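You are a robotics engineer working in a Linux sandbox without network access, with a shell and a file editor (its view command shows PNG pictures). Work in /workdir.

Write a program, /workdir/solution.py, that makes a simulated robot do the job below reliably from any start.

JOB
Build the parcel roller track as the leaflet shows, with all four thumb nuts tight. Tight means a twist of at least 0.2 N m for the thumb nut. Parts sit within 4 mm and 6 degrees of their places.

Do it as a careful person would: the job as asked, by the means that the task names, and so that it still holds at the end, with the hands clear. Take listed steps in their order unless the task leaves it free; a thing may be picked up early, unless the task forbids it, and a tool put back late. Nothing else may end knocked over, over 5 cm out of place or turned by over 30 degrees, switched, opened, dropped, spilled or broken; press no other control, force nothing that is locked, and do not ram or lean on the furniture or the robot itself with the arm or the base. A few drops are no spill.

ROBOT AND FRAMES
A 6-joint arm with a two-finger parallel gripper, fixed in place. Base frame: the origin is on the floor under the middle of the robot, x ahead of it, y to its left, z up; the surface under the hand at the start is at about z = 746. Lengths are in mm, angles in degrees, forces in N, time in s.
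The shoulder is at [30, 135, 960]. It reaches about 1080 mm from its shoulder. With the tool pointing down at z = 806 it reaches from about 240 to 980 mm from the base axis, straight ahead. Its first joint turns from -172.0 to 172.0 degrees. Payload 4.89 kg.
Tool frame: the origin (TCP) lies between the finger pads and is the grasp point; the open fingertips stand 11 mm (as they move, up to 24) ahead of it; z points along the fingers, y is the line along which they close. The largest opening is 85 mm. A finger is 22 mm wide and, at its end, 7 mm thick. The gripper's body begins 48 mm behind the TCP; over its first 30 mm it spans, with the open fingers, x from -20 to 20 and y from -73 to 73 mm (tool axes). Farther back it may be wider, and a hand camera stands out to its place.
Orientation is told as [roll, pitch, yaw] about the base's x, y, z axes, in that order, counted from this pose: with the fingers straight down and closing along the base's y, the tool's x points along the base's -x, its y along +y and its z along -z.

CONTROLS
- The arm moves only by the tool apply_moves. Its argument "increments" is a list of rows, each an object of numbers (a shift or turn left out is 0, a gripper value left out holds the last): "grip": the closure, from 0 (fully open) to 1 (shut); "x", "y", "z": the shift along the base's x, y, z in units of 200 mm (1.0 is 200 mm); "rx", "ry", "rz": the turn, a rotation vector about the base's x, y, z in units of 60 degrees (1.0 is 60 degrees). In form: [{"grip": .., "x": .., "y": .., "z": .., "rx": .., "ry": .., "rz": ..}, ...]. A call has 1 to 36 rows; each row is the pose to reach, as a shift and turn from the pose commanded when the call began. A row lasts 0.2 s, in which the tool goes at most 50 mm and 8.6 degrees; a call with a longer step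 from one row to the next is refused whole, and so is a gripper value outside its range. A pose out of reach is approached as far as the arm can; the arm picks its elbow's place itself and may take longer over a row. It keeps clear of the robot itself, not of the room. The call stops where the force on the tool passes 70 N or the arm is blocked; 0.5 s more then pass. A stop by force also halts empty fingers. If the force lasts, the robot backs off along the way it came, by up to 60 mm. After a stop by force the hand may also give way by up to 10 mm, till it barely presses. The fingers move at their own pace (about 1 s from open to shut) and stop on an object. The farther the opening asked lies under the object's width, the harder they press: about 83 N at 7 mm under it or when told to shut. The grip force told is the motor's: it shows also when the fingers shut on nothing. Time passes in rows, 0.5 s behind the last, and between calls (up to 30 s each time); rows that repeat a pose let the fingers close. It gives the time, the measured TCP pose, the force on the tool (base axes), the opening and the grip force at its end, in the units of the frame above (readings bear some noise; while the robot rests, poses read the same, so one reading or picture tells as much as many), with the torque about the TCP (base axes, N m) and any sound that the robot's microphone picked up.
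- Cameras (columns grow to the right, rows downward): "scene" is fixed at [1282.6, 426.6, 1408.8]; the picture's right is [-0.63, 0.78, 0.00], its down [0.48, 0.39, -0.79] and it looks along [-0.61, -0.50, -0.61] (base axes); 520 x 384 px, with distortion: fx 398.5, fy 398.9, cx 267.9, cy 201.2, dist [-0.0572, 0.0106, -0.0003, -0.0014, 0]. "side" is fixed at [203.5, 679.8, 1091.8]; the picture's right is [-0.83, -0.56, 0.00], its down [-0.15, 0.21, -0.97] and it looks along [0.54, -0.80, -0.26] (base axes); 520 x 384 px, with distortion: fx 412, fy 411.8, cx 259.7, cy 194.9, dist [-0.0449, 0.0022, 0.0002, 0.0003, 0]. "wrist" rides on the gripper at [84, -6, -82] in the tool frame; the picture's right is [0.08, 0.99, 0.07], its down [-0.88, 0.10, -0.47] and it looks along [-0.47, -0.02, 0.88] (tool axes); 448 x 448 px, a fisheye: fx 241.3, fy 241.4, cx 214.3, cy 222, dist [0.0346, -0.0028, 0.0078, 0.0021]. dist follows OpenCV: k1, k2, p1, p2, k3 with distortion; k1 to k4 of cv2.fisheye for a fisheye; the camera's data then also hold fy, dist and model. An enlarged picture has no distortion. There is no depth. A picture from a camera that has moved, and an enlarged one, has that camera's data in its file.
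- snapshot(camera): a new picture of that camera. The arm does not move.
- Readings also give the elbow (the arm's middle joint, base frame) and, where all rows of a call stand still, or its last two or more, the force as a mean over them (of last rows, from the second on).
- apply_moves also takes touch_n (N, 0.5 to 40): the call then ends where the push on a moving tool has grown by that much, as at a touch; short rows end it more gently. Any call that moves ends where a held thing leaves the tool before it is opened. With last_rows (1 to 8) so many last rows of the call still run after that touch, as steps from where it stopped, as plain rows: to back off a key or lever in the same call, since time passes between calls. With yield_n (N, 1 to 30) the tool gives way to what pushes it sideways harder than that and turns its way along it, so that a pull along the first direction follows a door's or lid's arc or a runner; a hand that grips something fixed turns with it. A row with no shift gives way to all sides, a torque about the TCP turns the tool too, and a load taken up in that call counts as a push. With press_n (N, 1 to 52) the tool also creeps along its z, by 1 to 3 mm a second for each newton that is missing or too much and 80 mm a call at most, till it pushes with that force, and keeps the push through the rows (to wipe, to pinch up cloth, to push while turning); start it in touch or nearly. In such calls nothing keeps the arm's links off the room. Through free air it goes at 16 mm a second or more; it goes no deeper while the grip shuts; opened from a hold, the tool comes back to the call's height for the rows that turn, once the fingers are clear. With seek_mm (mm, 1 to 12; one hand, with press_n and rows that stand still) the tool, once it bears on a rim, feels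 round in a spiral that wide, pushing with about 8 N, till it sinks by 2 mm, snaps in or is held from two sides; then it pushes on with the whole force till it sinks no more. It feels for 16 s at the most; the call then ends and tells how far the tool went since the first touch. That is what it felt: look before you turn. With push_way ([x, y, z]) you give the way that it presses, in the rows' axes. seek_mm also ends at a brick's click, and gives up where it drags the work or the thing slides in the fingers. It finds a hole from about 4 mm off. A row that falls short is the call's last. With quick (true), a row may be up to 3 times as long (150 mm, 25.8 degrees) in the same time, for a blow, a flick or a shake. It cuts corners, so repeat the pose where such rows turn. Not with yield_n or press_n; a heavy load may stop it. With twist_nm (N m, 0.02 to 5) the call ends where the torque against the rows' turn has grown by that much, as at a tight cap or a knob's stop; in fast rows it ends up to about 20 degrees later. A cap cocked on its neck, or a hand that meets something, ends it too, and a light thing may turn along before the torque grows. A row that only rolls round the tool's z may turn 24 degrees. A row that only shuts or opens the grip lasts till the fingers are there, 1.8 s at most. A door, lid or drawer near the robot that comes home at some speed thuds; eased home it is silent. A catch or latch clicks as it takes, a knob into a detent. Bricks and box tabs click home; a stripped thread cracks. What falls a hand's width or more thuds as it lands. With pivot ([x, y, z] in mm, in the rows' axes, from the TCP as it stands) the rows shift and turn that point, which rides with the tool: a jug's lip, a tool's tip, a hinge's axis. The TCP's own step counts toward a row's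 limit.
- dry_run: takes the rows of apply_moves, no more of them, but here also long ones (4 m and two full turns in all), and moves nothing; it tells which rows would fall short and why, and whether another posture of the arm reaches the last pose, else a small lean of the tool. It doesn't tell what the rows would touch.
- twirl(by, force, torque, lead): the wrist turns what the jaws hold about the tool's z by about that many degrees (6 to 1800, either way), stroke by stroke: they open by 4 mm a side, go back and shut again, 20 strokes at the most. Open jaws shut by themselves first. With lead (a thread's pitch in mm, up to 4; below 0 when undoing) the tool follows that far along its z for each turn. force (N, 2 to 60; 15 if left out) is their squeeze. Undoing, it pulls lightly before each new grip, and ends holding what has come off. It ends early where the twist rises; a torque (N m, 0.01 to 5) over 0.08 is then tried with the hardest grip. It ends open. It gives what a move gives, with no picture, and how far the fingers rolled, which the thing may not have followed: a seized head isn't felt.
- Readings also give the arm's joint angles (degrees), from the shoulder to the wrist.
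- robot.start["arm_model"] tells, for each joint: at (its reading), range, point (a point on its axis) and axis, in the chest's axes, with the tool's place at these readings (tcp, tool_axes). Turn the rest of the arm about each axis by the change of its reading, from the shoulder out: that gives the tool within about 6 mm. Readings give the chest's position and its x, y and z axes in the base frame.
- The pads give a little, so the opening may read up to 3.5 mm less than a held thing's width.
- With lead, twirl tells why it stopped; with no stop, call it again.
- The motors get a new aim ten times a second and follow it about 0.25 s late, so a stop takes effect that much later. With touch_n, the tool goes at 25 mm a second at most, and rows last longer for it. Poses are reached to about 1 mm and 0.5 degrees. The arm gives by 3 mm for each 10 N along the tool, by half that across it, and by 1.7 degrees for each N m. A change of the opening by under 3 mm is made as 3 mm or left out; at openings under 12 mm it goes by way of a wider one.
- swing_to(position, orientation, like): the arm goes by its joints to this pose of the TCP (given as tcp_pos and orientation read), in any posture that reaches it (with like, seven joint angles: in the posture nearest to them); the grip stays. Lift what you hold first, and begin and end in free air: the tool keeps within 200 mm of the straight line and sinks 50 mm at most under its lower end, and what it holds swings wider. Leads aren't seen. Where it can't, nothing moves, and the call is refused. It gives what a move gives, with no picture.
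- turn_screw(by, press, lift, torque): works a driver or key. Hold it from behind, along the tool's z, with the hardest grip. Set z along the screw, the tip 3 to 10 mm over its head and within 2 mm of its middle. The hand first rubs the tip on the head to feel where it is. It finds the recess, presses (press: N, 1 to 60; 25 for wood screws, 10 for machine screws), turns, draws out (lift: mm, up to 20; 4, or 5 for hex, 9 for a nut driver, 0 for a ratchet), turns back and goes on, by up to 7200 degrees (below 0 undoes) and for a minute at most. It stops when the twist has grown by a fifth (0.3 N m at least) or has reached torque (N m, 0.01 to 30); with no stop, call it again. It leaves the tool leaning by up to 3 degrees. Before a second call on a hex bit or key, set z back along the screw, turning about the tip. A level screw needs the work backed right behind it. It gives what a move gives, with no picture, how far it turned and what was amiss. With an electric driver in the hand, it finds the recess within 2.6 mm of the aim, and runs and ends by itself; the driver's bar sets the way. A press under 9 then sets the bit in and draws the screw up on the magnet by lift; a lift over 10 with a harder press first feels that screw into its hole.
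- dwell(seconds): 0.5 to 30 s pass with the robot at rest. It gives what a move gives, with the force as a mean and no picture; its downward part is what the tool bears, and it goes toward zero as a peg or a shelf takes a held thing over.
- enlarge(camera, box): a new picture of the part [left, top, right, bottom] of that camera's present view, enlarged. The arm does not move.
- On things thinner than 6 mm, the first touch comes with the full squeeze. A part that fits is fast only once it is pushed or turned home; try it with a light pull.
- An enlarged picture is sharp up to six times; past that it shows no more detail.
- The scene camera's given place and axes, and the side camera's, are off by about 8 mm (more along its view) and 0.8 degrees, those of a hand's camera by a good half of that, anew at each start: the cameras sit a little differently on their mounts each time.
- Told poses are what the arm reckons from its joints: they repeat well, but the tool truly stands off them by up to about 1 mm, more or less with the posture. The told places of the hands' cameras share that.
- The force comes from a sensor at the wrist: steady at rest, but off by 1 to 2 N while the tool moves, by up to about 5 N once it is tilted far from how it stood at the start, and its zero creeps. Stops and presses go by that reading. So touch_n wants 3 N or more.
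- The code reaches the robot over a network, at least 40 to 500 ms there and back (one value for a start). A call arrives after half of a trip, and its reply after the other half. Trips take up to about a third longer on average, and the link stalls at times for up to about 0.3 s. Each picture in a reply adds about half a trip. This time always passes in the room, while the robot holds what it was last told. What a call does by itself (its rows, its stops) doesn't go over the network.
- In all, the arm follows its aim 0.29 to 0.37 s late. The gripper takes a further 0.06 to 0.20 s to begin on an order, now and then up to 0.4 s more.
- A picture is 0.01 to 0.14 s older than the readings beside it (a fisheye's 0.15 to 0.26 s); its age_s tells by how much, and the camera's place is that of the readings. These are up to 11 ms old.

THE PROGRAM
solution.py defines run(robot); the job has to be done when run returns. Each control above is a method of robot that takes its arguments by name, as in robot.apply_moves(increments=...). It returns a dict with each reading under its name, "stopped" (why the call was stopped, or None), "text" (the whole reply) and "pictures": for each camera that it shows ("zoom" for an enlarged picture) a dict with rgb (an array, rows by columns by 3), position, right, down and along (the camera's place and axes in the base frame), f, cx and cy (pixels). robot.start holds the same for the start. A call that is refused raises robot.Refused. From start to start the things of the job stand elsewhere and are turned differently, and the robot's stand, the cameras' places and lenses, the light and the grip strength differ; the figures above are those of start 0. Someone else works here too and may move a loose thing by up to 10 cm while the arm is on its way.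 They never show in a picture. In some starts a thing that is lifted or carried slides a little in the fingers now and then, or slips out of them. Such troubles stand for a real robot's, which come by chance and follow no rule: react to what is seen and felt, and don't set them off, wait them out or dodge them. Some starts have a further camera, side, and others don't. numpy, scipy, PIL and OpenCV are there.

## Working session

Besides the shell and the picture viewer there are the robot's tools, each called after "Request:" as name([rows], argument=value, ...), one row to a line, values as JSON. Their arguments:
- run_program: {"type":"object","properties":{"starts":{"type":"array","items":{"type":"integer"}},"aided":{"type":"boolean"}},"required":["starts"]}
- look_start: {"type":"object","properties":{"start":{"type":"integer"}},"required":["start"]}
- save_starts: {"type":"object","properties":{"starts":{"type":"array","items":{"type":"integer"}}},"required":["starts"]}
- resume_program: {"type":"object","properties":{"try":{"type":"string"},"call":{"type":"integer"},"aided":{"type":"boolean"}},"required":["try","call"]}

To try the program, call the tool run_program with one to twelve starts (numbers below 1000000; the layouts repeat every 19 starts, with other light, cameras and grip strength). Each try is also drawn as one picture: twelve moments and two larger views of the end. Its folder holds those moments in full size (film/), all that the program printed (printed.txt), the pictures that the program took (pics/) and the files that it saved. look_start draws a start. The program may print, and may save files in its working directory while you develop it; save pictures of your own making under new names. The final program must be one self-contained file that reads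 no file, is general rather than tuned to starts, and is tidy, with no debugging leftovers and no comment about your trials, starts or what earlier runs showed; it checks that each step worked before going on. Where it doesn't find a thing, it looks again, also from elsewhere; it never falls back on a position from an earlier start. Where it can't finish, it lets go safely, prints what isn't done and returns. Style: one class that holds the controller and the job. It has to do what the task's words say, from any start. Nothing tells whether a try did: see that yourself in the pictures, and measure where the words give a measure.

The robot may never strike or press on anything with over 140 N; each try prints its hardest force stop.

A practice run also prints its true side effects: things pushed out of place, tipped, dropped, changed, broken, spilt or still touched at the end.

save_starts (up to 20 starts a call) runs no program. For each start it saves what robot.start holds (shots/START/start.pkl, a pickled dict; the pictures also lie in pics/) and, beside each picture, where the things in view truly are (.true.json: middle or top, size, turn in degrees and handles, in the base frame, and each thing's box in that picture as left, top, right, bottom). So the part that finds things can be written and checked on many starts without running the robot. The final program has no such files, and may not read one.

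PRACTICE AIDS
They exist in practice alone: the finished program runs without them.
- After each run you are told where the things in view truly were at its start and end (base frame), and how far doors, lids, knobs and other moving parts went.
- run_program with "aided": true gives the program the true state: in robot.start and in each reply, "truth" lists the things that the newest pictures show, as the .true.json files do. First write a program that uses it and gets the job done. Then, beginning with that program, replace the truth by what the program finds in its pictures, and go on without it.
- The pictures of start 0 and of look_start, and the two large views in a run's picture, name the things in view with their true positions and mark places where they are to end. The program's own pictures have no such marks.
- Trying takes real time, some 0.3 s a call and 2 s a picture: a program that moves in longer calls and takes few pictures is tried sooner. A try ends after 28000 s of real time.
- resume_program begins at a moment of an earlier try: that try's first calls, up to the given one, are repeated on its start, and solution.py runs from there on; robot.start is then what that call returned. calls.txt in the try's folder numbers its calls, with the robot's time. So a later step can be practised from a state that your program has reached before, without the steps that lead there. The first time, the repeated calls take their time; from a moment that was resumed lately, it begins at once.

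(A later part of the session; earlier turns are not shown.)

```bash
cd /workdir && ls && cat build.sh && cat drv_full.py && wc -l src/*
```

```text
__pycache__
base.py
build.sh
built_v4.py
cal.pkl
cal3.npy
cases.pkl
collect.py
crops.py
ctx.sh
dev.py
devrun.py
drv_full.py
ed.py
geo0.py
geo1.py
geo2.py
held.py
lg.sh
mont.py
nuts.py
o0.txt
o1.txt
old_d_job.py
pic_of.py
pics
runs
scan0.pkl
scan1.pkl
scans.py
shots
solution.py
src
src_v1
src_v2
src_v3
src_v4
src_v5
start0
stress.py
sum3.py
sum4.py
summ.py
summ2.py
t1.py
t10.py
t11.py
t12.py
t13.py
t2.py
t20.py
t21.py
t22.py
t3.py
t30.py
t31.py
t32.py
t33.py
t34.py
t35.py
t36.py
t4.py
t40.py
t41.py
t42.py
t43.py
t44.py
t45.py
t46.py
t5.py
t6.py
t7.py
t8.py
t9.py
#!/bin/sh
cd /workdir && cat src/a_vision.py src/b_find.py src/c_arm.py src/d_job.py > solution.py && python -m py_compile solution.py && wc -l solution.py
import sys; sys.path.insert(0,'/workdir')
from devrun import *
def run(robot):
    b=TrackBuilder(Proxy(robot)); instrument(b)
    try: b.build()
    except Exception as e:
        log(traceback.format_exc()); print('ended:',repr(e))
    save(b,'end')
  417 src/a_vision.py
  178 src/b_find.py
   65 src/c_arm.py
  768 src/d_job.py
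 1428 total
```

```bash
cd /workdir && cat src/a_vision.py
```

```text
"""Builds the parcel roller track: rollers, end stop, spacers, guide rails and thumb nuts.

All things are found with the hand camera, by fitting the edges of their known shapes to enlarged
pictures. The kit's size, the table's height and the camera's seat are measured on the track frame.
Lengths are in mm, angles in degrees and poses are 4 x 4 matrices in the base frame.
"""
from functools import lru_cache
from itertools import product
from types import SimpleNamespace as Record

import cv2
import numpy as np
from scipy.spatial.transform import Rotation

X, Y, Z = np.eye(3)

# The kit at its nominal size. The frame's origin is under its middle, with x toward the end stop.
NOTCHES = [-165.0 + 42 * k for k in range(8)]
STOP_SLOT = 168.0
STUDS = [(u, v) for v in (-80.0, 80.0) for u in (-115.0, 115.0)]
SLOT_FLOOR, WALL_TOP, RAIL_TOP, STUD_TOP = 14.0, 46.0, 66.0, 79.2
CUTS = [(u, 4.5, 30.0) for u in NOTCHES] + [(STOP_SLOT, 3.6, SLOT_FLOOR)]  # middle, half width, floor
TEETH = list(zip([-190.0] + [u + w for u, w, _ in CUTS], [u - w for u, w, _ in CUTS] + [190.0]))

# Each solid is (middle, half sizes, axis round which it is a cylinder or None for a box).
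ROLLER = [((0, 0, 0), (53.5, 14, 14), 0), ((0, 0, 0), (57, 11.5, 11.5), 0), ((0, 0, 0), (69, 4, 4), 0)]
SOLIDS = {
    "steel roller": ROLLER,
    "brake roller": ROLLER,
    "end stop": [((0, 0, 0), (69, 3, 35), None)],
    "spacer": [((0, 0, 0), (9, 9, 24), 2)],
    "guide rail": [((0, 0, 0), (150, 17, 5), None)],
    "thumb nut": [((0, 0, 2.5), (13.75, 13.75, 5.5), 2), ((0, 0, -5.5), (9, 9, 2.5), 2)],
    "frame": [((0, 0, 5.5), (189.8, 97.8, 2), None)]
    + [((-13, v, 19), (177, 3, 11), None) for v in (-62, 62)]
    + [(((a + b) / 2, v, 27), ((b - a) / 2 - 1, 3, 19), None) for a, b in TEETH for v in (-62, 62)]
    + [((u, v, 42), (3, 3, 36), 2) for u, v in STUDS],
}

# How the logarithms of red, green and blue change across an edge, going out of a face of that look.
ANY, DARK, BLUE, YELLOW, RED = range(5)
STEPS = np.array([[0, 0, 0], [1 / 3] * 3, [1, 0, -1], [-0.5, -0.5, 1], [-1, 1, 0]], np.float32)


# ---------------------------------------------------------------- poses

def unit(v):
    return v / (np.linalg.norm(v, axis=-1, keepdims=True) + 1e-12)


def turn(vector):
    """The matrix of a rotation vector in degrees."""
    return Rotation.from_rotvec(vector, degrees=True).as_matrix()


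def turn_vector(matrix):
    return Rotation.from_matrix(matrix).as_rotvec(degrees=True)


def pose(place=(0, 0, 0), axes=None):
    result = np.eye(4)
    result[:3, 3] = place
    if axes is not None:
        result[:3, :3] = axes
    return result


def shifted(at, shift):
    return pose(at[:3, 3] + shift, at[:3, :3])


def carry(at, points):
    """Points given in the frame of a pose, in the frame that the pose is given in."""
    return np.asarray(points, float) @ at[:3, :3].T + at[:3, 3]


def within(at, points):
    """The reverse of carry."""
    return (np.asarray(points, float) - at[:3, 3]) @ at[:3, :3]


def heading(v):
    return float(np.degrees(np.arctan2(v[1], v[0])))


def angle_between(a, b):
    return float(np.degrees(np.arccos(np.clip(unit(a) @ unit(b), -1, 1))))


def wrapped(angle):
    return (angle + 180) % 360 - 180


# ---------------------------------------------------------------- shapes

def thing(kind, at, size, solids=None):
    return Record(kind=kind, at=at, size=size, solids=solids or SOLIDS[kind], match=0.0, reaches=0)


def frame_solids(steps):
    """The solids of the frame with the parts of some steps built in."""
    solids = list(SOLIDS["frame"])
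    for kind, place, yaw in steps:
        order = (1, 0, 2) if yaw else (0, 1, 2)
        solids += [(tuple(np.add(place, middle)), tuple(half[k] for k in order), None if axis is None else order[axis])
                   for middle, half, axis in SOLIDS[kind]]
    return solids


def distance_to(item, points):
    """How far points lie outside a thing (below 0: inside)."""
    local = within(item.at, points) / item.size
    least = np.full(local.shape[:-1], np.inf)
    for middle, half, axis in item.solids:
        over = np.abs(local - middle) - half
        if axis is not None:
            across = np.linalg.norm(np.delete(local - middle, axis, -1), axis=-1)
            over = np.stack([over[..., axis], across - half[axis - 1]], -1)
        least = np.minimum(least, np.linalg.norm(np.maximum(over, 0), axis=-1) + np.minimum(over.max(-1), 0))
    return least * item.size


@lru_cache(maxsize=None)
def skin(solids):
    """Points spread over the surface of solids."""
    points = []
    for middle, half, axis in solids:
        ticks = [np.linspace(-1, 1, int(np.clip(h / 2.5 + 2, 3, 9))) for h in half]
        grid = np.array(list(product(*ticks)))
        grid = grid[np.abs(grid).max(1) == 1]
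        if axis is not None:
            across = np.arange(3) != axis
            grid[:, across] /= np.maximum(np.linalg.norm(grid[:, across], axis=1, keepdims=True), 1)
        points.append(grid * half + middle)
    return np.vstack(points)


def outline(item):
    return carry(item.at, skin(tuple(item.solids)) * item.size)


def core(item):
    """Points well inside a part."""
    return carry(item.at, np.array(list(product((-0.5, 0, 0.5), repeat=3))) * item.solids[0][1] * item.size)


def radius_of(item):
    return np.linalg.norm(outline(item) - item.at[:3, 3], axis=1).max()


def hidden_by(item, points, eye):
    """Which points a thing hides from the eye."""
    local = within(item.at, points) / item.size
    ray = within(item.at, eye) / item.size - local + 1e-9
    hidden = np.zeros(len(local), bool)
    for middle, half, axis in item.solids:
        start, half = local - middle, np.array(half) - 0.3
        a, b = (-half - start) / ray, (half - start) / ray
        enter, leave = np.minimum(a, b).max(1), np.maximum(a, b).min(1)
        if axis is not None:
            s, r = np.delete(start, axis, 1), np.delete(ray, axis, 1)
            rr = (r * r).sum(1)
            nearest = -(s * r).sum(1) / rr
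            spread = np.sqrt(np.maximum(nearest ** 2 - ((s * s).sum(1) - half[axis - 1] ** 2) / rr, 0))
            enter, leave = np.maximum(enter, nearest - spread), np.minimum(leave, nearest + spread)
        hidden |= np.maximum(enter, 0) < np.minimum(leave, 1)
    return hidden


def line_edge(a, b, out, look, step):
    """Samples of a straight edge; each row holds point, tangent, outward direction and look."""
    a, b = np.asarray(a, float), np.asarray(b, float)
    n = max(1, round(np.linalg.norm(b - a) / step))
    points = a + np.outer((np.arange(n) + 0.5) / n, b - a)
    return np.hstack([points, np.tile([*unit(b - a), *out, look], (n, 1))])


def ring_edge(middle, axis, radius, look, n, eye=None, rounding=0.0):
    """Samples of the rim of a face that looks along axis; given the eye, only its part in the outline."""
    angles = np.arange(n) * 2 * np.pi / n
    out = np.outer(np.cos(angles), Y) + np.outer(np.sin(angles), np.cross(axis, Y))
    points = middle + radius * out
    rows = np.column_stack([points, np.cross(axis, out), out, np.full(n, look)])
    if eye is None:
        return rows
    outside, above = ((eye - points) * out).sum(1), (eye - points) @ axis
    rows[:, 6:9] = unit(np.abs(above)[:, None] * out + np.outer(np.abs(outside), axis))
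    rows[:, :3] += rounding * (rows[:, 6:9] - out - axis)
    return rows[(outside > 0) != (above > 0)]


def flank_edges(a, b, radius, eye, look, step):
    """The two lines in the outline of a cylinder from a to b."""
    axis = unit(b - a)
    toward = eye - a - (eye - a) @ axis * axis
    if np.linalg.norm(toward) < 1.5 * radius:
        return []
    near = radius / np.linalg.norm(toward)
    outs = [near * unit(toward) + side * np.sqrt(1 - near ** 2) * np.cross(axis, unit(toward)) for side in (-1, 1)]
    return [line_edge(a + radius * out, b + radius * out, out, look, step) for out in outs]


def box_edges(middle, half, eye, look, step, creases=True):
    """The edges of a box. The short ones get their share of samples too, as they alone fix it lengthwise."""
    rows = []
    for (i, j, k), si, sj in product(((0, 1, 2), (1, 2, 0), (2, 0, 1)), (-1, 1), (-1, 1)):
        a, b, along = si * np.eye(3)[i], sj * np.eye(3)[j], np.eye(3)[k] * (half[k] - 1)
        centre = np.asarray(middle) + a * half[i] + b * half[j]
        facing = int((eye - centre) @ a > 0) + int((eye - centre) @ b > 0)
        if facing == 1 or facing == 2 and creases:
            rows.append(line_edge(centre - along, centre + along, a + b, look if facing == 1 else ANY,
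                                  min(step, (half[k] - 1) / (6 if creases else 2))))
    return rows


def stud_edges(top, eye):
    return flank_edges(top - 11.5 * Z, top - 1.5 * Z, 3.0, eye, ANY, 1) + [ring_edge(top, Z, 2.0, ANY, 20)]


@lru_cache(maxsize=1)
def wall_edges():
    rows = []
    for (a, b), v in product(TEETH, (-62, 62)):
        rows += [line_edge((a + 4, v + s, WALL_TOP), (b - 4, v + s, WALL_TOP), s * Y, ANY, 6) for s in (-3, 3)]
    for (u, half, _), v, side in product(CUTS, (-62, 62), (-1, 1)):
        lip = u + side * (half + 2)
        rows.append(line_edge((lip, v - 2.4, WALL_TOP), (lip, v + 2.4, WALL_TOP), X, ANY, 1.6))
    return rows


def edges_of(kind, eye):
    """The edges that a thing shows to an eye, both in the thing's own frame."""
    if kind == "frame":
        rows = box_edges(*SOLIDS[kind][0][:2], eye, BLUE, 5, creases=False) + wall_edges()
        for u, v in STUDS:
            rows += stud_edges(np.array([u, v, STUD_TOP]), eye)
    elif kind == "railed frame":
        rows = [edges_of("frame", eye), *box_edges((STOP_SLOT, 0, 49), (3, 69, 35), eye, RED, 5)]
        for v in (-80, 80):
            rows += box_edges((0, v, 61), (150, 17, 5), eye, YELLOW, 4)
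    elif kind == "end stop":
        rows = box_edges(*SOLIDS[kind][0][:2], eye, RED, 7)
    elif kind == "guide rail":
        up = Z * np.sign(eye[2])
        rows = box_edges(*SOLIDS[kind][0][:2], eye, YELLOW, 6)
        rows += [ring_edge(u * X + 5 * up, up, 4.0, DARK, 20) for u in (-115, 115)]
    elif kind == "spacer":
        up = Z if eye[2] > 0 else -Z
        rows = flank_edges(-23 * Z, 23 * Z, 9.0, eye, ANY, 3) + [ring_edge(-24 * up, -up, 9.0, ANY, 24, eye)]
        if angle_between(eye - 24 * up, up) < 78:
            rows += [ring_edge(24 * up, up, 9.0, ANY, 40), ring_edge(24 * up, up, 3.5, DARK, 20)]
        else:
            rows.append(ring_edge(24 * up, up, 9.0, ANY, 24, eye))
    elif kind == "thumb nut":
        rows, slant = flank_edges(-2 * Z, 7 * Z, 13.75, eye, ANY, 3), angle_between(eye, Z)
        if slant < 78:
            rows += [ring_edge(8 * Z, Z, 13.75, ANY, 48), ring_edge(8 * Z, Z, 3.2, DARK, 24),
                     ring_edge(-3 * Z, -Z, 13.75, ANY, 24, eye)]
        elif slant > 102:
            rows += [ring_edge(-3 * Z, -Z, 13.75, ANY, 48), ring_edge(-8 * Z, -Z, 3.2, DARK, 24),
                     ring_edge(-8 * Z, Z, 9.0, ANY, 24, eye), ring_edge(8 * Z, Z, 13.75, ANY, 24, eye)]
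        else:
            rows = flank_edges(-2 * Z, 7 * Z, 13.6, eye, ANY, 1) + flank_edges(-7.5 * Z, -3.5 * Z, 9.0, eye, ANY, 1)
            rows += [ring_edge(z * Z, np.sign(z) * Z, radius, ANY, 32, eye) for z, radius in ((8, 13.75), (-3, 13.75), (-8, 9.0))]
    else:
        rows = flank_edges(-53 * X, 53 * X, 14.0, eye, ANY, 5)
        for end in (-X, X):
            rows += flank_edges(59 * end, 68 * end, 4.0, eye, ANY, 2)
            rows += [ring_edge(55 * end, end, 14.0, ANY, 32, eye, 1.5), ring_edge(57 * end, end, 11.5, ANY, 40, eye),
                     ring_edge(68.8 * end, end, 4.0, ANY, 12, eye, 0.6)]
            if eye @ end > 55:
                rows.append(ring_edge(55 * end, end, 11.5, ANY, 32))
    return np.vstack(rows)


# ---------------------------------------------------------------- pictures

def camera_pose(picture):
    axes = np.column_stack([picture["right"], picture["down"], picture["along"]])
    return pose(picture["position"], Rotation.from_matrix(axes).as_matrix())


def view_of(picture, seat, gripper):
    """An enlarged picture made ready for measuring. seat.error corrects the camera's told pose."""
    rgb = cv2.GaussianBlur(np.asarray(picture["rgb"], np.float32), (0, 0), 0.8)
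    return Record(rgb=rgb, told=camera_pose(picture), seat=seat, gripper=gripper,
                  f=picture["f"], centre=np.array([picture["cx"], picture["cy"]]))


def eye_of(view):
    return view.told @ view.seat.error


def project(view, points):
    local = within(eye_of(view), points)
    return view.centre + view.f * local[..., :2] / np.maximum(local[..., 2:], 1.0)


def in_picture(view, pixels, margin=2):
    return ((pixels >= margin) & (pixels < np.array(view.rgb.shape[1::-1]) - 1 - margin)).all(-1)


def colours_at(view, pixels):
    return cv2.remap(view.rgb, pixels.astype(np.float32), None, cv2.INTER_LINEAR, borderMode=cv2.BORDER_REPLICATE)


def logs(rgb):
    return np.log(rgb + 8)


def strength(change, looks):
    """How well changes of log colour suit edges of the given looks."""
    return np.where(looks == ANY, np.sqrt((change ** 2).mean(-1)), (change * STEPS[looks]).sum(-1))


def visible_edges(item, view, others):
    """The samples of a thing's edges that a view shows: points, pixels, outward normals and looks."""
    eye = eye_of(view)[:3, 3]
    rows = edges_of(item.kind, within(item.at, eye) / item.size)
    points = carry(item.at, rows[:, :3] * item.size)
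    keep = in_picture(view, project(view, points), 4)
    for other in [item, *others, view.gripper]:
        if keep.any():
            keep[keep] = ~hidden_by(other, points[keep], eye)
    rows, points = rows[keep], points[keep]
    pixels = project(view, points)
    along, out = (project(view, points + 0.1 * rows[:, k:k + 3] @ item.at[:3, :3].T) - pixels for k in (3, 6))
    normals = unit(along[:, ::-1] * [1, -1])
    normals[(normals * out).sum(1) < 0] *= -1
    return points, pixels, normals, rows[:, 9].astype(int)


def find_edges(view, pixels, normals, looks, reach):
    """How many pixels along its normal each sample's edge lies (nan: none within reach)."""
    n = int(min(reach.max(), 60)) + 4
    steps = np.arange(-n, n + 1)
    across = pixels[:, None] + steps[:, None] * normals[:, None]
    along = (normals[:, ::-1] * [1, -1])[:, None]
    profile = np.mean([colours_at(view, across + k * along) for k in (-1.2, 0, 1.2)], 0)
    power = strength(np.gradient(logs(profile), axis=1), looks[:, None])
    peak = (power >= np.roll(power, 1, 1)) & (power > np.roll(power, -1, 1)) & (power > 0.014)
    worth = np.sqrt(np.clip(power, 0, 0.12)) * np.exp(-(steps / reach[:, None]) ** 2)
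    worth *= peak & (np.abs(steps) <= np.minimum(reach[:, None] + 0.5, n - 4))
    best, each = np.clip(worth.argmax(1), 3, 2 * n - 3), np.arange(len(pixels))
    # The logarithm pulls an edge to its dark side, so its exact place is taken from the plain colours.
    slope = np.linalg.norm(np.gradient(profile, axis=1), axis=2)
    best += np.argmax([slope[each, best + k] for k in (-1, 0, 1)], 0) - 1
    a, b, c = (slope[each, best + k] for k in (-1, 0, 1))
    exact = steps[best] + np.clip(0.5 * (c - a) / np.maximum(2 * b - a - c, 1e-6), -0.5, 0.5)
    return np.where(worth.max(1) > 0, exact, np.nan)


def edge_misses(item, view, others, reach):
    """For each visible sample: its point, the normal of the plane of sight that holds the edge
    found for it, its distance from that plane and the size of a pixel there."""
    points, pixels, normals, looks = visible_edges(item, view, others)
    if not len(points):
        return points, points, np.zeros(0), np.zeros(0)
    eye = eye_of(view)
    planes = np.column_stack([normals, -(normals * (pixels - view.centre)).sum(1) / view.f])
    grain = within(eye, points)[:, 2] / view.f / np.linalg.norm(planes, axis=1)
    offsets = find_edges(view, pixels, normals, looks, np.maximum(reach / grain, 2.0))
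    return points, unit(planes) @ eye[:3, :3].T, -offsets * grain, grain


def fit(item, views, slack, reaches=(3, 1.5, 0.8, 0.5), others=(), axes=np.eye(3), calibrate=False):
    """Moves a thing till its edges lie on those in the views; item.match tells the share that do.

    slack is how far it is expected to be off: three shifts and three turns about axes. With
    calibrate, its size and the camera's seat are fitted too.
    """
    seat = views[0].seat
    prior = 1 / np.array([*slack[:3], *np.radians(slack[3:]), 0.05, 5, 5, 5, 0.01, 0.01, 0.01])[:13 if calibrate else 6]
    gone = np.zeros(len(prior))
    if calibrate:
        gone[7:] = [*seat.error[:3, 3], *np.radians(turn_vector(seat.error[:3, :3]))]
    for reach in reaches:
        rows, misses, grains = [], [], []
        for view in views:
            points, planes, miss, grain = edge_misses(item, view, others, reach)
            arm, eye = points - item.at[:3, 3], eye_of(view)
            rows.append(np.column_stack([
                planes @ axes, np.cross(arm, planes) @ axes, (planes * arm).sum(1),
                -planes @ eye[:3, :3], np.cross(planes, points - eye[:3, 3]) @ eye[:3, :3]])[:, :len(prior)])
            misses.append(miss)
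            grains.append(grain)
        rows, miss, grain = np.vstack(rows), np.concatenate(misses), np.concatenate(grains)
        found = np.isfinite(miss)
        if found.sum() < 10:
            item.match = 0.0
            return item
        rows, miss, noise = rows[found], miss[found], np.hypot(0.4 * grain[found], 0.12)
        step = np.zeros(len(prior))
        for width in (1, 0.6, 0.35, 0.2):
            weight = 0.25 / noise ** 2 / (1 + ((miss + rows @ step) / np.maximum(width * reach, noise)) ** 2) ** 2
            step = -np.linalg.solve(rows.T * weight @ rows + np.diag(prior ** 2),
                                    rows.T * weight @ miss + prior ** 2 * gone)
        gone += step
        item.at = pose(item.at[:3, 3] + axes @ step[:3], turn(np.degrees(axes @ step[3:6])) @ item.at[:3, :3])
        if calibrate:
            item.size *= 1 + step[6]
            seat.error = seat.error @ pose(step[7:10], turn(np.degrees(step[10:])))
        item.match = (np.abs(miss + rows @ step) < 2.5 * noise).sum() / max(len(found), 40 * len(views))
    return item


def plan_of(views, middle, half, grain, axes=np.eye(3)):
    """The views laid on a square of the plane through middle: colours, where they hold, and the points."""
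    ticks = np.arange(-half, half, grain)
    points = middle + ticks[None, :, None] * axes[:, 0] + ticks[:, None, None] * axes[:, 1]
    total, weights = np.zeros(points.shape, np.float32), np.zeros(points.shape[:2], np.float32)
    for view in views:
        pixels = project(view, points)
        weight = np.clip(np.minimum(pixels, np.array(view.rgb.shape[1::-1]) - 1 - pixels).min(-1), 0, 30)
        total += colours_at(view, pixels) * weight[..., None]
        weights += weight
    return total / np.maximum(weights, 1e-6)[..., None], weights > 0, points
```

```bash
cd /workdir && cat src/b_find.py src/c_arm.py
```

```text
# ---------------------------------------------------------------- finding things

UPRIGHT, ON_SIDE = np.eye(3), turn(90 * X)
# How a thing can rest: its axes, its origin's height, the height of its clearest edges over the
# origin, and the turn about the vertical after which it looks the same (0: any turn).
RESTS = {
    "frame": [(UPRIGHT, 0, 7, 180)],
    "railed frame": [(UPRIGHT, 0, 66, 180)],
    "steel roller": [(UPRIGHT, 14, 0, 180)],
    "brake roller": [(UPRIGHT, 14, 0, 180)],
    "end stop": [(UPRIGHT, 35, 35, 180), (ON_SIDE, 3, 3, 180)],
    "spacer": [(UPRIGHT, 24, 24, 0), (ON_SIDE, 9, 0, 180)],
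    "guide rail": [(UPRIGHT, 5, 5, 180)],
    "thumb nut": [(UPRIGHT, 8, 8, 0), (ON_SIDE, 13.5, 0, 360), (turn(45 * X), 8, 5, 360), (turn(135 * X), 8, 5, 360)],
}
# The bounds of each part's colour under any light: logarithms of red over green, red over blue, and green.
TINTS = {
    "steel roller": ((-0.3, -0.55, 4.1), (0.28, 0.55, 9)),
    "brake roller": ((0.28, 0.55, 3.5), (9, 9, 9)),
    "end stop": ((0.45, 0.4, 0), (9, 9, 9)),
    "spacer": ((-0.45, -0.8, 3.6), (0.35, 1, 9)),  # it mirrors what it stands on
    "guide rail": ((-0.1, 0.5, 4), (0.45, 9, 9)),
    "thumb nut": ((-0.25, -0.45, 0), (0.25, 0.45, 4.9)),
}
# The share of a part's edges that close views have to show before it counts as being there: lying level, and askew.
CONVINCING = {"steel roller": (0.55, 0.57), "brake roller": (0.55, 0.55), "end stop": (0.55, 0.62),
              "spacer": (0.68, 0.8), "guide rail": (0.6, 0.6), "thumb nut": (0.7, 0.8)}


def spot(views, model, rest, middle, half, count):
    """The likeliest places of a thing like model that rests on the level plane through middle, best first."""
    kind, size = model.kind, model.size
    axes, height, level, period = rest
    rows = edges_of(kind, axes.T @ (2000 * Z))
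    rows = rows[~hidden_by(thing(kind, np.eye(4), 1.0, model.solids), rows[:, :3], axes.T @ (2000 * Z))]
    rows = rows[np.abs(rows[:, :3] @ axes[2] - level) < 15]
    rows = rows[np.unique(np.linspace(0, len(rows) - 1, 72).astype(int))]
    points, along, out = (rows[:, k:k + 3] @ axes[:2].T for k in (0, 3, 6))
    normals = along[:, ::-1] * [1, -1]
    normals[(normals * out).sum(1) < 0] *= -1
    facing, looks = np.arctan2(normals[:, 1], normals[:, 0]), rows[:, 9].astype(int)
    radius = np.linalg.norm(points, axis=1).max() * size
    grain = max(0.8, radius / 45)
    colours, valid, places = plan_of(views, middle + (height + level) * size * Z, half, grain / 2)
    colours, valid, places = logs(cv2.GaussianBlur(colours, (0, 0), 1.0))[::2, ::2], valid[::2, ::2], places[::2, ::2]
    valid = cv2.erode(valid.astype(np.uint8), np.ones((7, 7), np.uint8))
    down, right = np.gradient(colours, axis=(0, 1))
    pad, n = int(radius / grain) + 2, len(colours)

    @lru_cache(maxsize=None)
    def response(look, sector):
        c, s = np.float32([np.cos(sector * np.pi / 12), np.sin(sector * np.pi / 12)])
        power = strength(c * right + s * down, look) - np.abs(strength(c * down - s * right, look))
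        power = np.maximum(power - 0.004, 0) * valid
        power = (power / (power + 0.025)).astype(np.float32)
        return np.pad(0.7 * cv2.dilate(power, np.ones((3, 3), np.uint8)) + 0.3 * power, pad)

    best, best_yaw = np.zeros((n, n), np.float32), np.zeros((n, n))
    for yaw in np.arange(0, max(period, 1), np.degrees(2.2 * grain / radius)):
        offsets = np.round(points @ turn(yaw * Z)[:2, :2].T * size / grain).astype(int) + pad
        sectors = np.round((facing + np.radians(yaw)) * 12 / np.pi).astype(int) % np.where(looks == ANY, 12, 24)
        score = np.zeros((n, n), np.float32)
        for (i, j), look, sector in zip(offsets, looks, sectors):
            score += response(look, sector)[j:j + n, i:i + n]
        best_yaw[score > best] = yaw
        best = np.maximum(best, score)
    found = []
    for _ in range(count):
        j, i = np.unravel_index(best.argmax(), best.shape)
        if best[j, i] < 0.22 * len(points):
            break
        found.append(thing(kind, pose(places[j, i] - level * size * Z, turn(best_yaw[j, i] * Z) @ axes), size, model.solids))
        found[-1].score = best[j, i] / len(points)
        cv2.circle(best, (int(i), int(j)), 12, 0, -1)
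    return found


def colours_of(item, views):
    """The logarithms of the colours that views show where a part would be."""
    colours = []
    for view in views:
        pixels = project(view, core(item))
        colours.append(colours_at(view, pixels[None])[0][in_picture(view, pixels)])
    return logs(np.vstack(colours))


def has_its_colour(item, views):
    colours = colours_of(item, views)
    if not len(colours):
        return False
    red, green, blue = np.median(colours, 0)
    low, high = TINTS[item.kind]
    return all(a < value < b for a, value, b in zip(low, (red - green, red - blue, green), high))


def squared(at, limit):
    """A pose set square to the vertical if it is so within limit; else None."""
    k = np.abs(at[2, :3]).argmax()
    error = np.degrees(np.cross(at[:3, k] * np.sign(at[2, k]), Z))
    return pose(at[:3, 3], turn(error) @ at[:3, :3]) if np.linalg.norm(error) < limit else None


def moved(item, at):
    return thing(item.kind, at, item.size, item.solids)


def best_of(tries):
    return max(tries, key=lambda each: each.match)


def best_fit(item, guesses, views, slack, others, axes=np.eye(3)):
    """A thing in the pose that fits the views best, starting from each of several guesses."""
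    tries = [fit(moved(item, at), views, slack, (6, 4, 2.5, 1.5), others, axes) for at in guesses]
    tries = sorted(tries, key=lambda each: -each.match)[:3]
    return best_of(fit(each, views, slack, (2, 1, 0.6, 0.4), others, axes) for each in tries)


def pin_down(part, views, others):
    """Gives a part its exact pose from close views from several sides, however it lies."""
    guesses = [part.at]
    if part.kind == "thumb nut":
        guesses.append(part.at @ pose(5 * Z, turn(180 * X)))
    best = best_fit(part, guesses, views, (5, 5, 5, 2, 2, 5), others)
    sight, doubtful = unit(eye_of(views[-1])[:3, 3] - part.at[:3, 3]), max(0.7, CONVINCING[part.kind][1])
    if best.match < doubtful:
        aside = [pose(part.at[:3, 3] + [x, y, 0], turn(yaw * Z) @ part.at[:3, :3]) for x, y, yaw in product((-8, 0, 8), repeat=3)]
        aside += [shifted(at, nearer * sight) for at, nearer in product(guesses, range(-45, 46, 10))]
        best = best_of([best, best_fit(part, aside, views, (5, 5, 5, 2, 2, 5), others)])
    # Edges that lie close together can be taken for one another, which a small jolt puts right.
    for k, jolt in enumerate(np.random.default_rng(0).normal(0, 2.5, (24, 2, 3))):
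        if k == 8 and best.match < doubtful:
            main = part.solids[0][2] or 0
            across = unit(np.cross(Z, part.at[:3, main])) if abs(part.at[2, main]) < 0.9 else part.at[:3, 2 - main]
            askew = [pose(at[:3, 3] + nearer * sight, turn(tilt * across) @ at[:3, :3]) for at, nearer, tilt
                     in product(guesses, (-24, -12, 0, 12, 24), (-24, -16, -8, 0, 8, 16, 24))]
            best = best_of([best, best_fit(part, askew, views, (8, 8, 8, 10, 10, 10), others)])
        if best.match < 0.85:
            at, tilt = (part.at if k < 4 else best.at), (0.05 if k < 8 else 4)
            at = at @ pose(jolt[0], turn(jolt[1] * tilt / 4 * min(1, 50 / radius_of(part))))
            best = best_of([best, fit(moved(part, at), views, (5, 5, 5, tilt, tilt, 4), (3, 2, 1.5, 1, 0.6, 0.4), others)])
    square = squared(best.at, 1 if part.kind == "guide rail" else 3)
    if square is not None:
        best = fit(moved(part, square), views, (5, 5, 5, 0.01, 0.01, 5), (1, 0.6, 0.4), others)
    part.at, part.match = best.at, best.match


def shared_points(views):
    """Where the small marks lie that show in both of two views."""
    sift, rays, marks = cv2.SIFT_create(contrastThreshold=0.015), [], []
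    for view in views:
        keys, looks = sift.detectAndCompute(cv2.normalize(view.rgb.mean(2), None, 0, 255, cv2.NORM_MINMAX, cv2.CV_8U), None)
        if len(keys) < 2:
            return np.zeros((0, 3))
        rays.append(unit(np.array([[*(key.pt - view.centre), view.f] for key in keys])) @ eye_of(view)[:3, :3].T)
        marks.append(looks)
    pairs = cv2.BFMatcher(crossCheck=True).match(*marks)
    a, b = rays[0][[pair.queryIdx for pair in pairs]], rays[1][[pair.trainIdx for pair in pairs]]
    eye, baseline = eye_of(views[0])[:3, 3], eye_of(views[1])[:3, 3] - eye_of(views[0])[:3, 3]
    across = np.cross(a, b)
    points = eye + a * ((np.cross(baseline, b) * across).sum(1) / ((across ** 2).sum(1) + 1e-12))[:, None]
    return points[np.abs(unit(across) @ baseline) < 3]


def leaflet_among(points, table):
    """The leaflet, an A3 board that leans back by 30 degrees, as a block with its stand; None if no such face is there."""
    points = points[np.abs(points[:, 2] - table - 140) < 115]
    most, leaflet = 15, None
    for yaw in range(-60, 61, 2) if len(points) else ():
        axes = turn(yaw * Z) @ turn(30 * Y)
        depth, aside, _ = ((points - table * Z) @ axes).T
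        on_face = max(np.abs(depth - depth[:, None]) < 6, key=sum)
        if on_face.sum() > most:
            most, (right, left) = on_face.sum(), np.percentile(aside[on_face], (2, 98))
            foot = turn(yaw * Z) @ [depth[on_face].mean() / axes[2, 2], (right + left) / 2, table]
            leaflet = thing("leaflet", pose(foot, axes), 1.0, [((100, 0, 155), (100, 230, 155), None)])
    return leaflet


# ---------------------------------------------------------------- arm and hand

WIDEST = 85.0
FINGERS_DOWN = np.diag([-1.0, 1.0, -1.0])
CAMERA_HOUSING = ((88, 0, -102), (24, 26, 17), None)


def tool_axes(yaw, pitch=0.0, roll=0.0):
    return Rotation.from_euler("xyz", [roll, pitch, yaw], degrees=True).as_matrix() @ FINGERS_DOWN


def fingertip(opening):
    """How far the fingertips stand ahead of the TCP."""
    return 24.3 - 57.2 + np.sqrt(57.2 ** 2 - (opening / 2 - 5.8) ** 2)


def fingertips(tool, opening):
    return carry(tool, [[0, side * (opening / 2 + 3.5), fingertip(opening)] for side in (-1, 1)])


def hand(at, opening):
    """The gripper as a thing."""
    tip, gap = fingertip(opening), opening / 2
    solids = [((0, 0, -63), (20, 73, 15), None), ((0, 0, -190), (48, 48, 112), 2)]
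    # The pad, the knuckle behind it and the links: half width, thickness and reach toward the tip.
    for (half, thickness, end), side in product(((11, 7, tip), (7.5, 11, tip - 7.5), (7.5, 13.3, tip - 11.5),
                                                 (19.5, 16, tip - 38), (19.5, 32, tip - 43)), (-1, 1)):
        solids.append(((0, side * (gap + thickness / 2), (end - 48) / 2), (half, thickness / 2, (end + 48) / 2), None))
    return thing("hand", at, 1.0, solids)


@lru_cache(maxsize=None)
def hand_skin(opening):
    return skin((*hand(np.eye(4), opening).solids, CAMERA_HOUSING))


def arm_pose(model, joints):
    """The tool's pose in the chest's frame at these joint angles, and its Jacobian (per degree)."""
    chain, points, axes = np.eye(4), [], []
    for angle, point, axis in zip(joints - model["at"], np.array(model["point"]), np.array(model["axis"])):
        points.append(carry(chain, point))
        axes.append(chain[:3, :3] @ axis)
        spin = turn(angle * axis)
        chain = chain @ pose(point - spin @ point, spin)
    tool = chain @ pose(model["tcp"], np.array(model["tool_axes"]).T)
    return tool, np.vstack([np.radians(np.cross(axes, tool[:3, 3] - np.array(points))).T, np.array(axes).T])


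def arm_joints(model, goal):
    """Joint angles, elbow up, for a pose in the chest's frame; None where it is out of reach."""
    joints = np.array(model["at"], float)
    joints[0] += heading(goal[:3, 3]) - heading(model["tcp"])
    tool, _ = arm_pose(model, joints)
    joints[-1] += heading(tool[:3, :3].T @ goal[:3, 0])
    for _ in range(30):
        tool, jacobian = arm_pose(model, joints)
        miss = np.r_[goal[:3, 3] - tool[:3, 3], turn_vector(goal[:3, :3] @ tool[:3, :3].T)]
        if np.abs(miss).max() < 0.2:
            joints[-1] = wrapped(joints[-1])
            return joints
        step = jacobian.T @ np.linalg.solve(jacobian @ jacobian.T + 0.02 * np.eye(6), miss)
        joints += step * min(1, 20 / np.abs(step).max())
    return None
```

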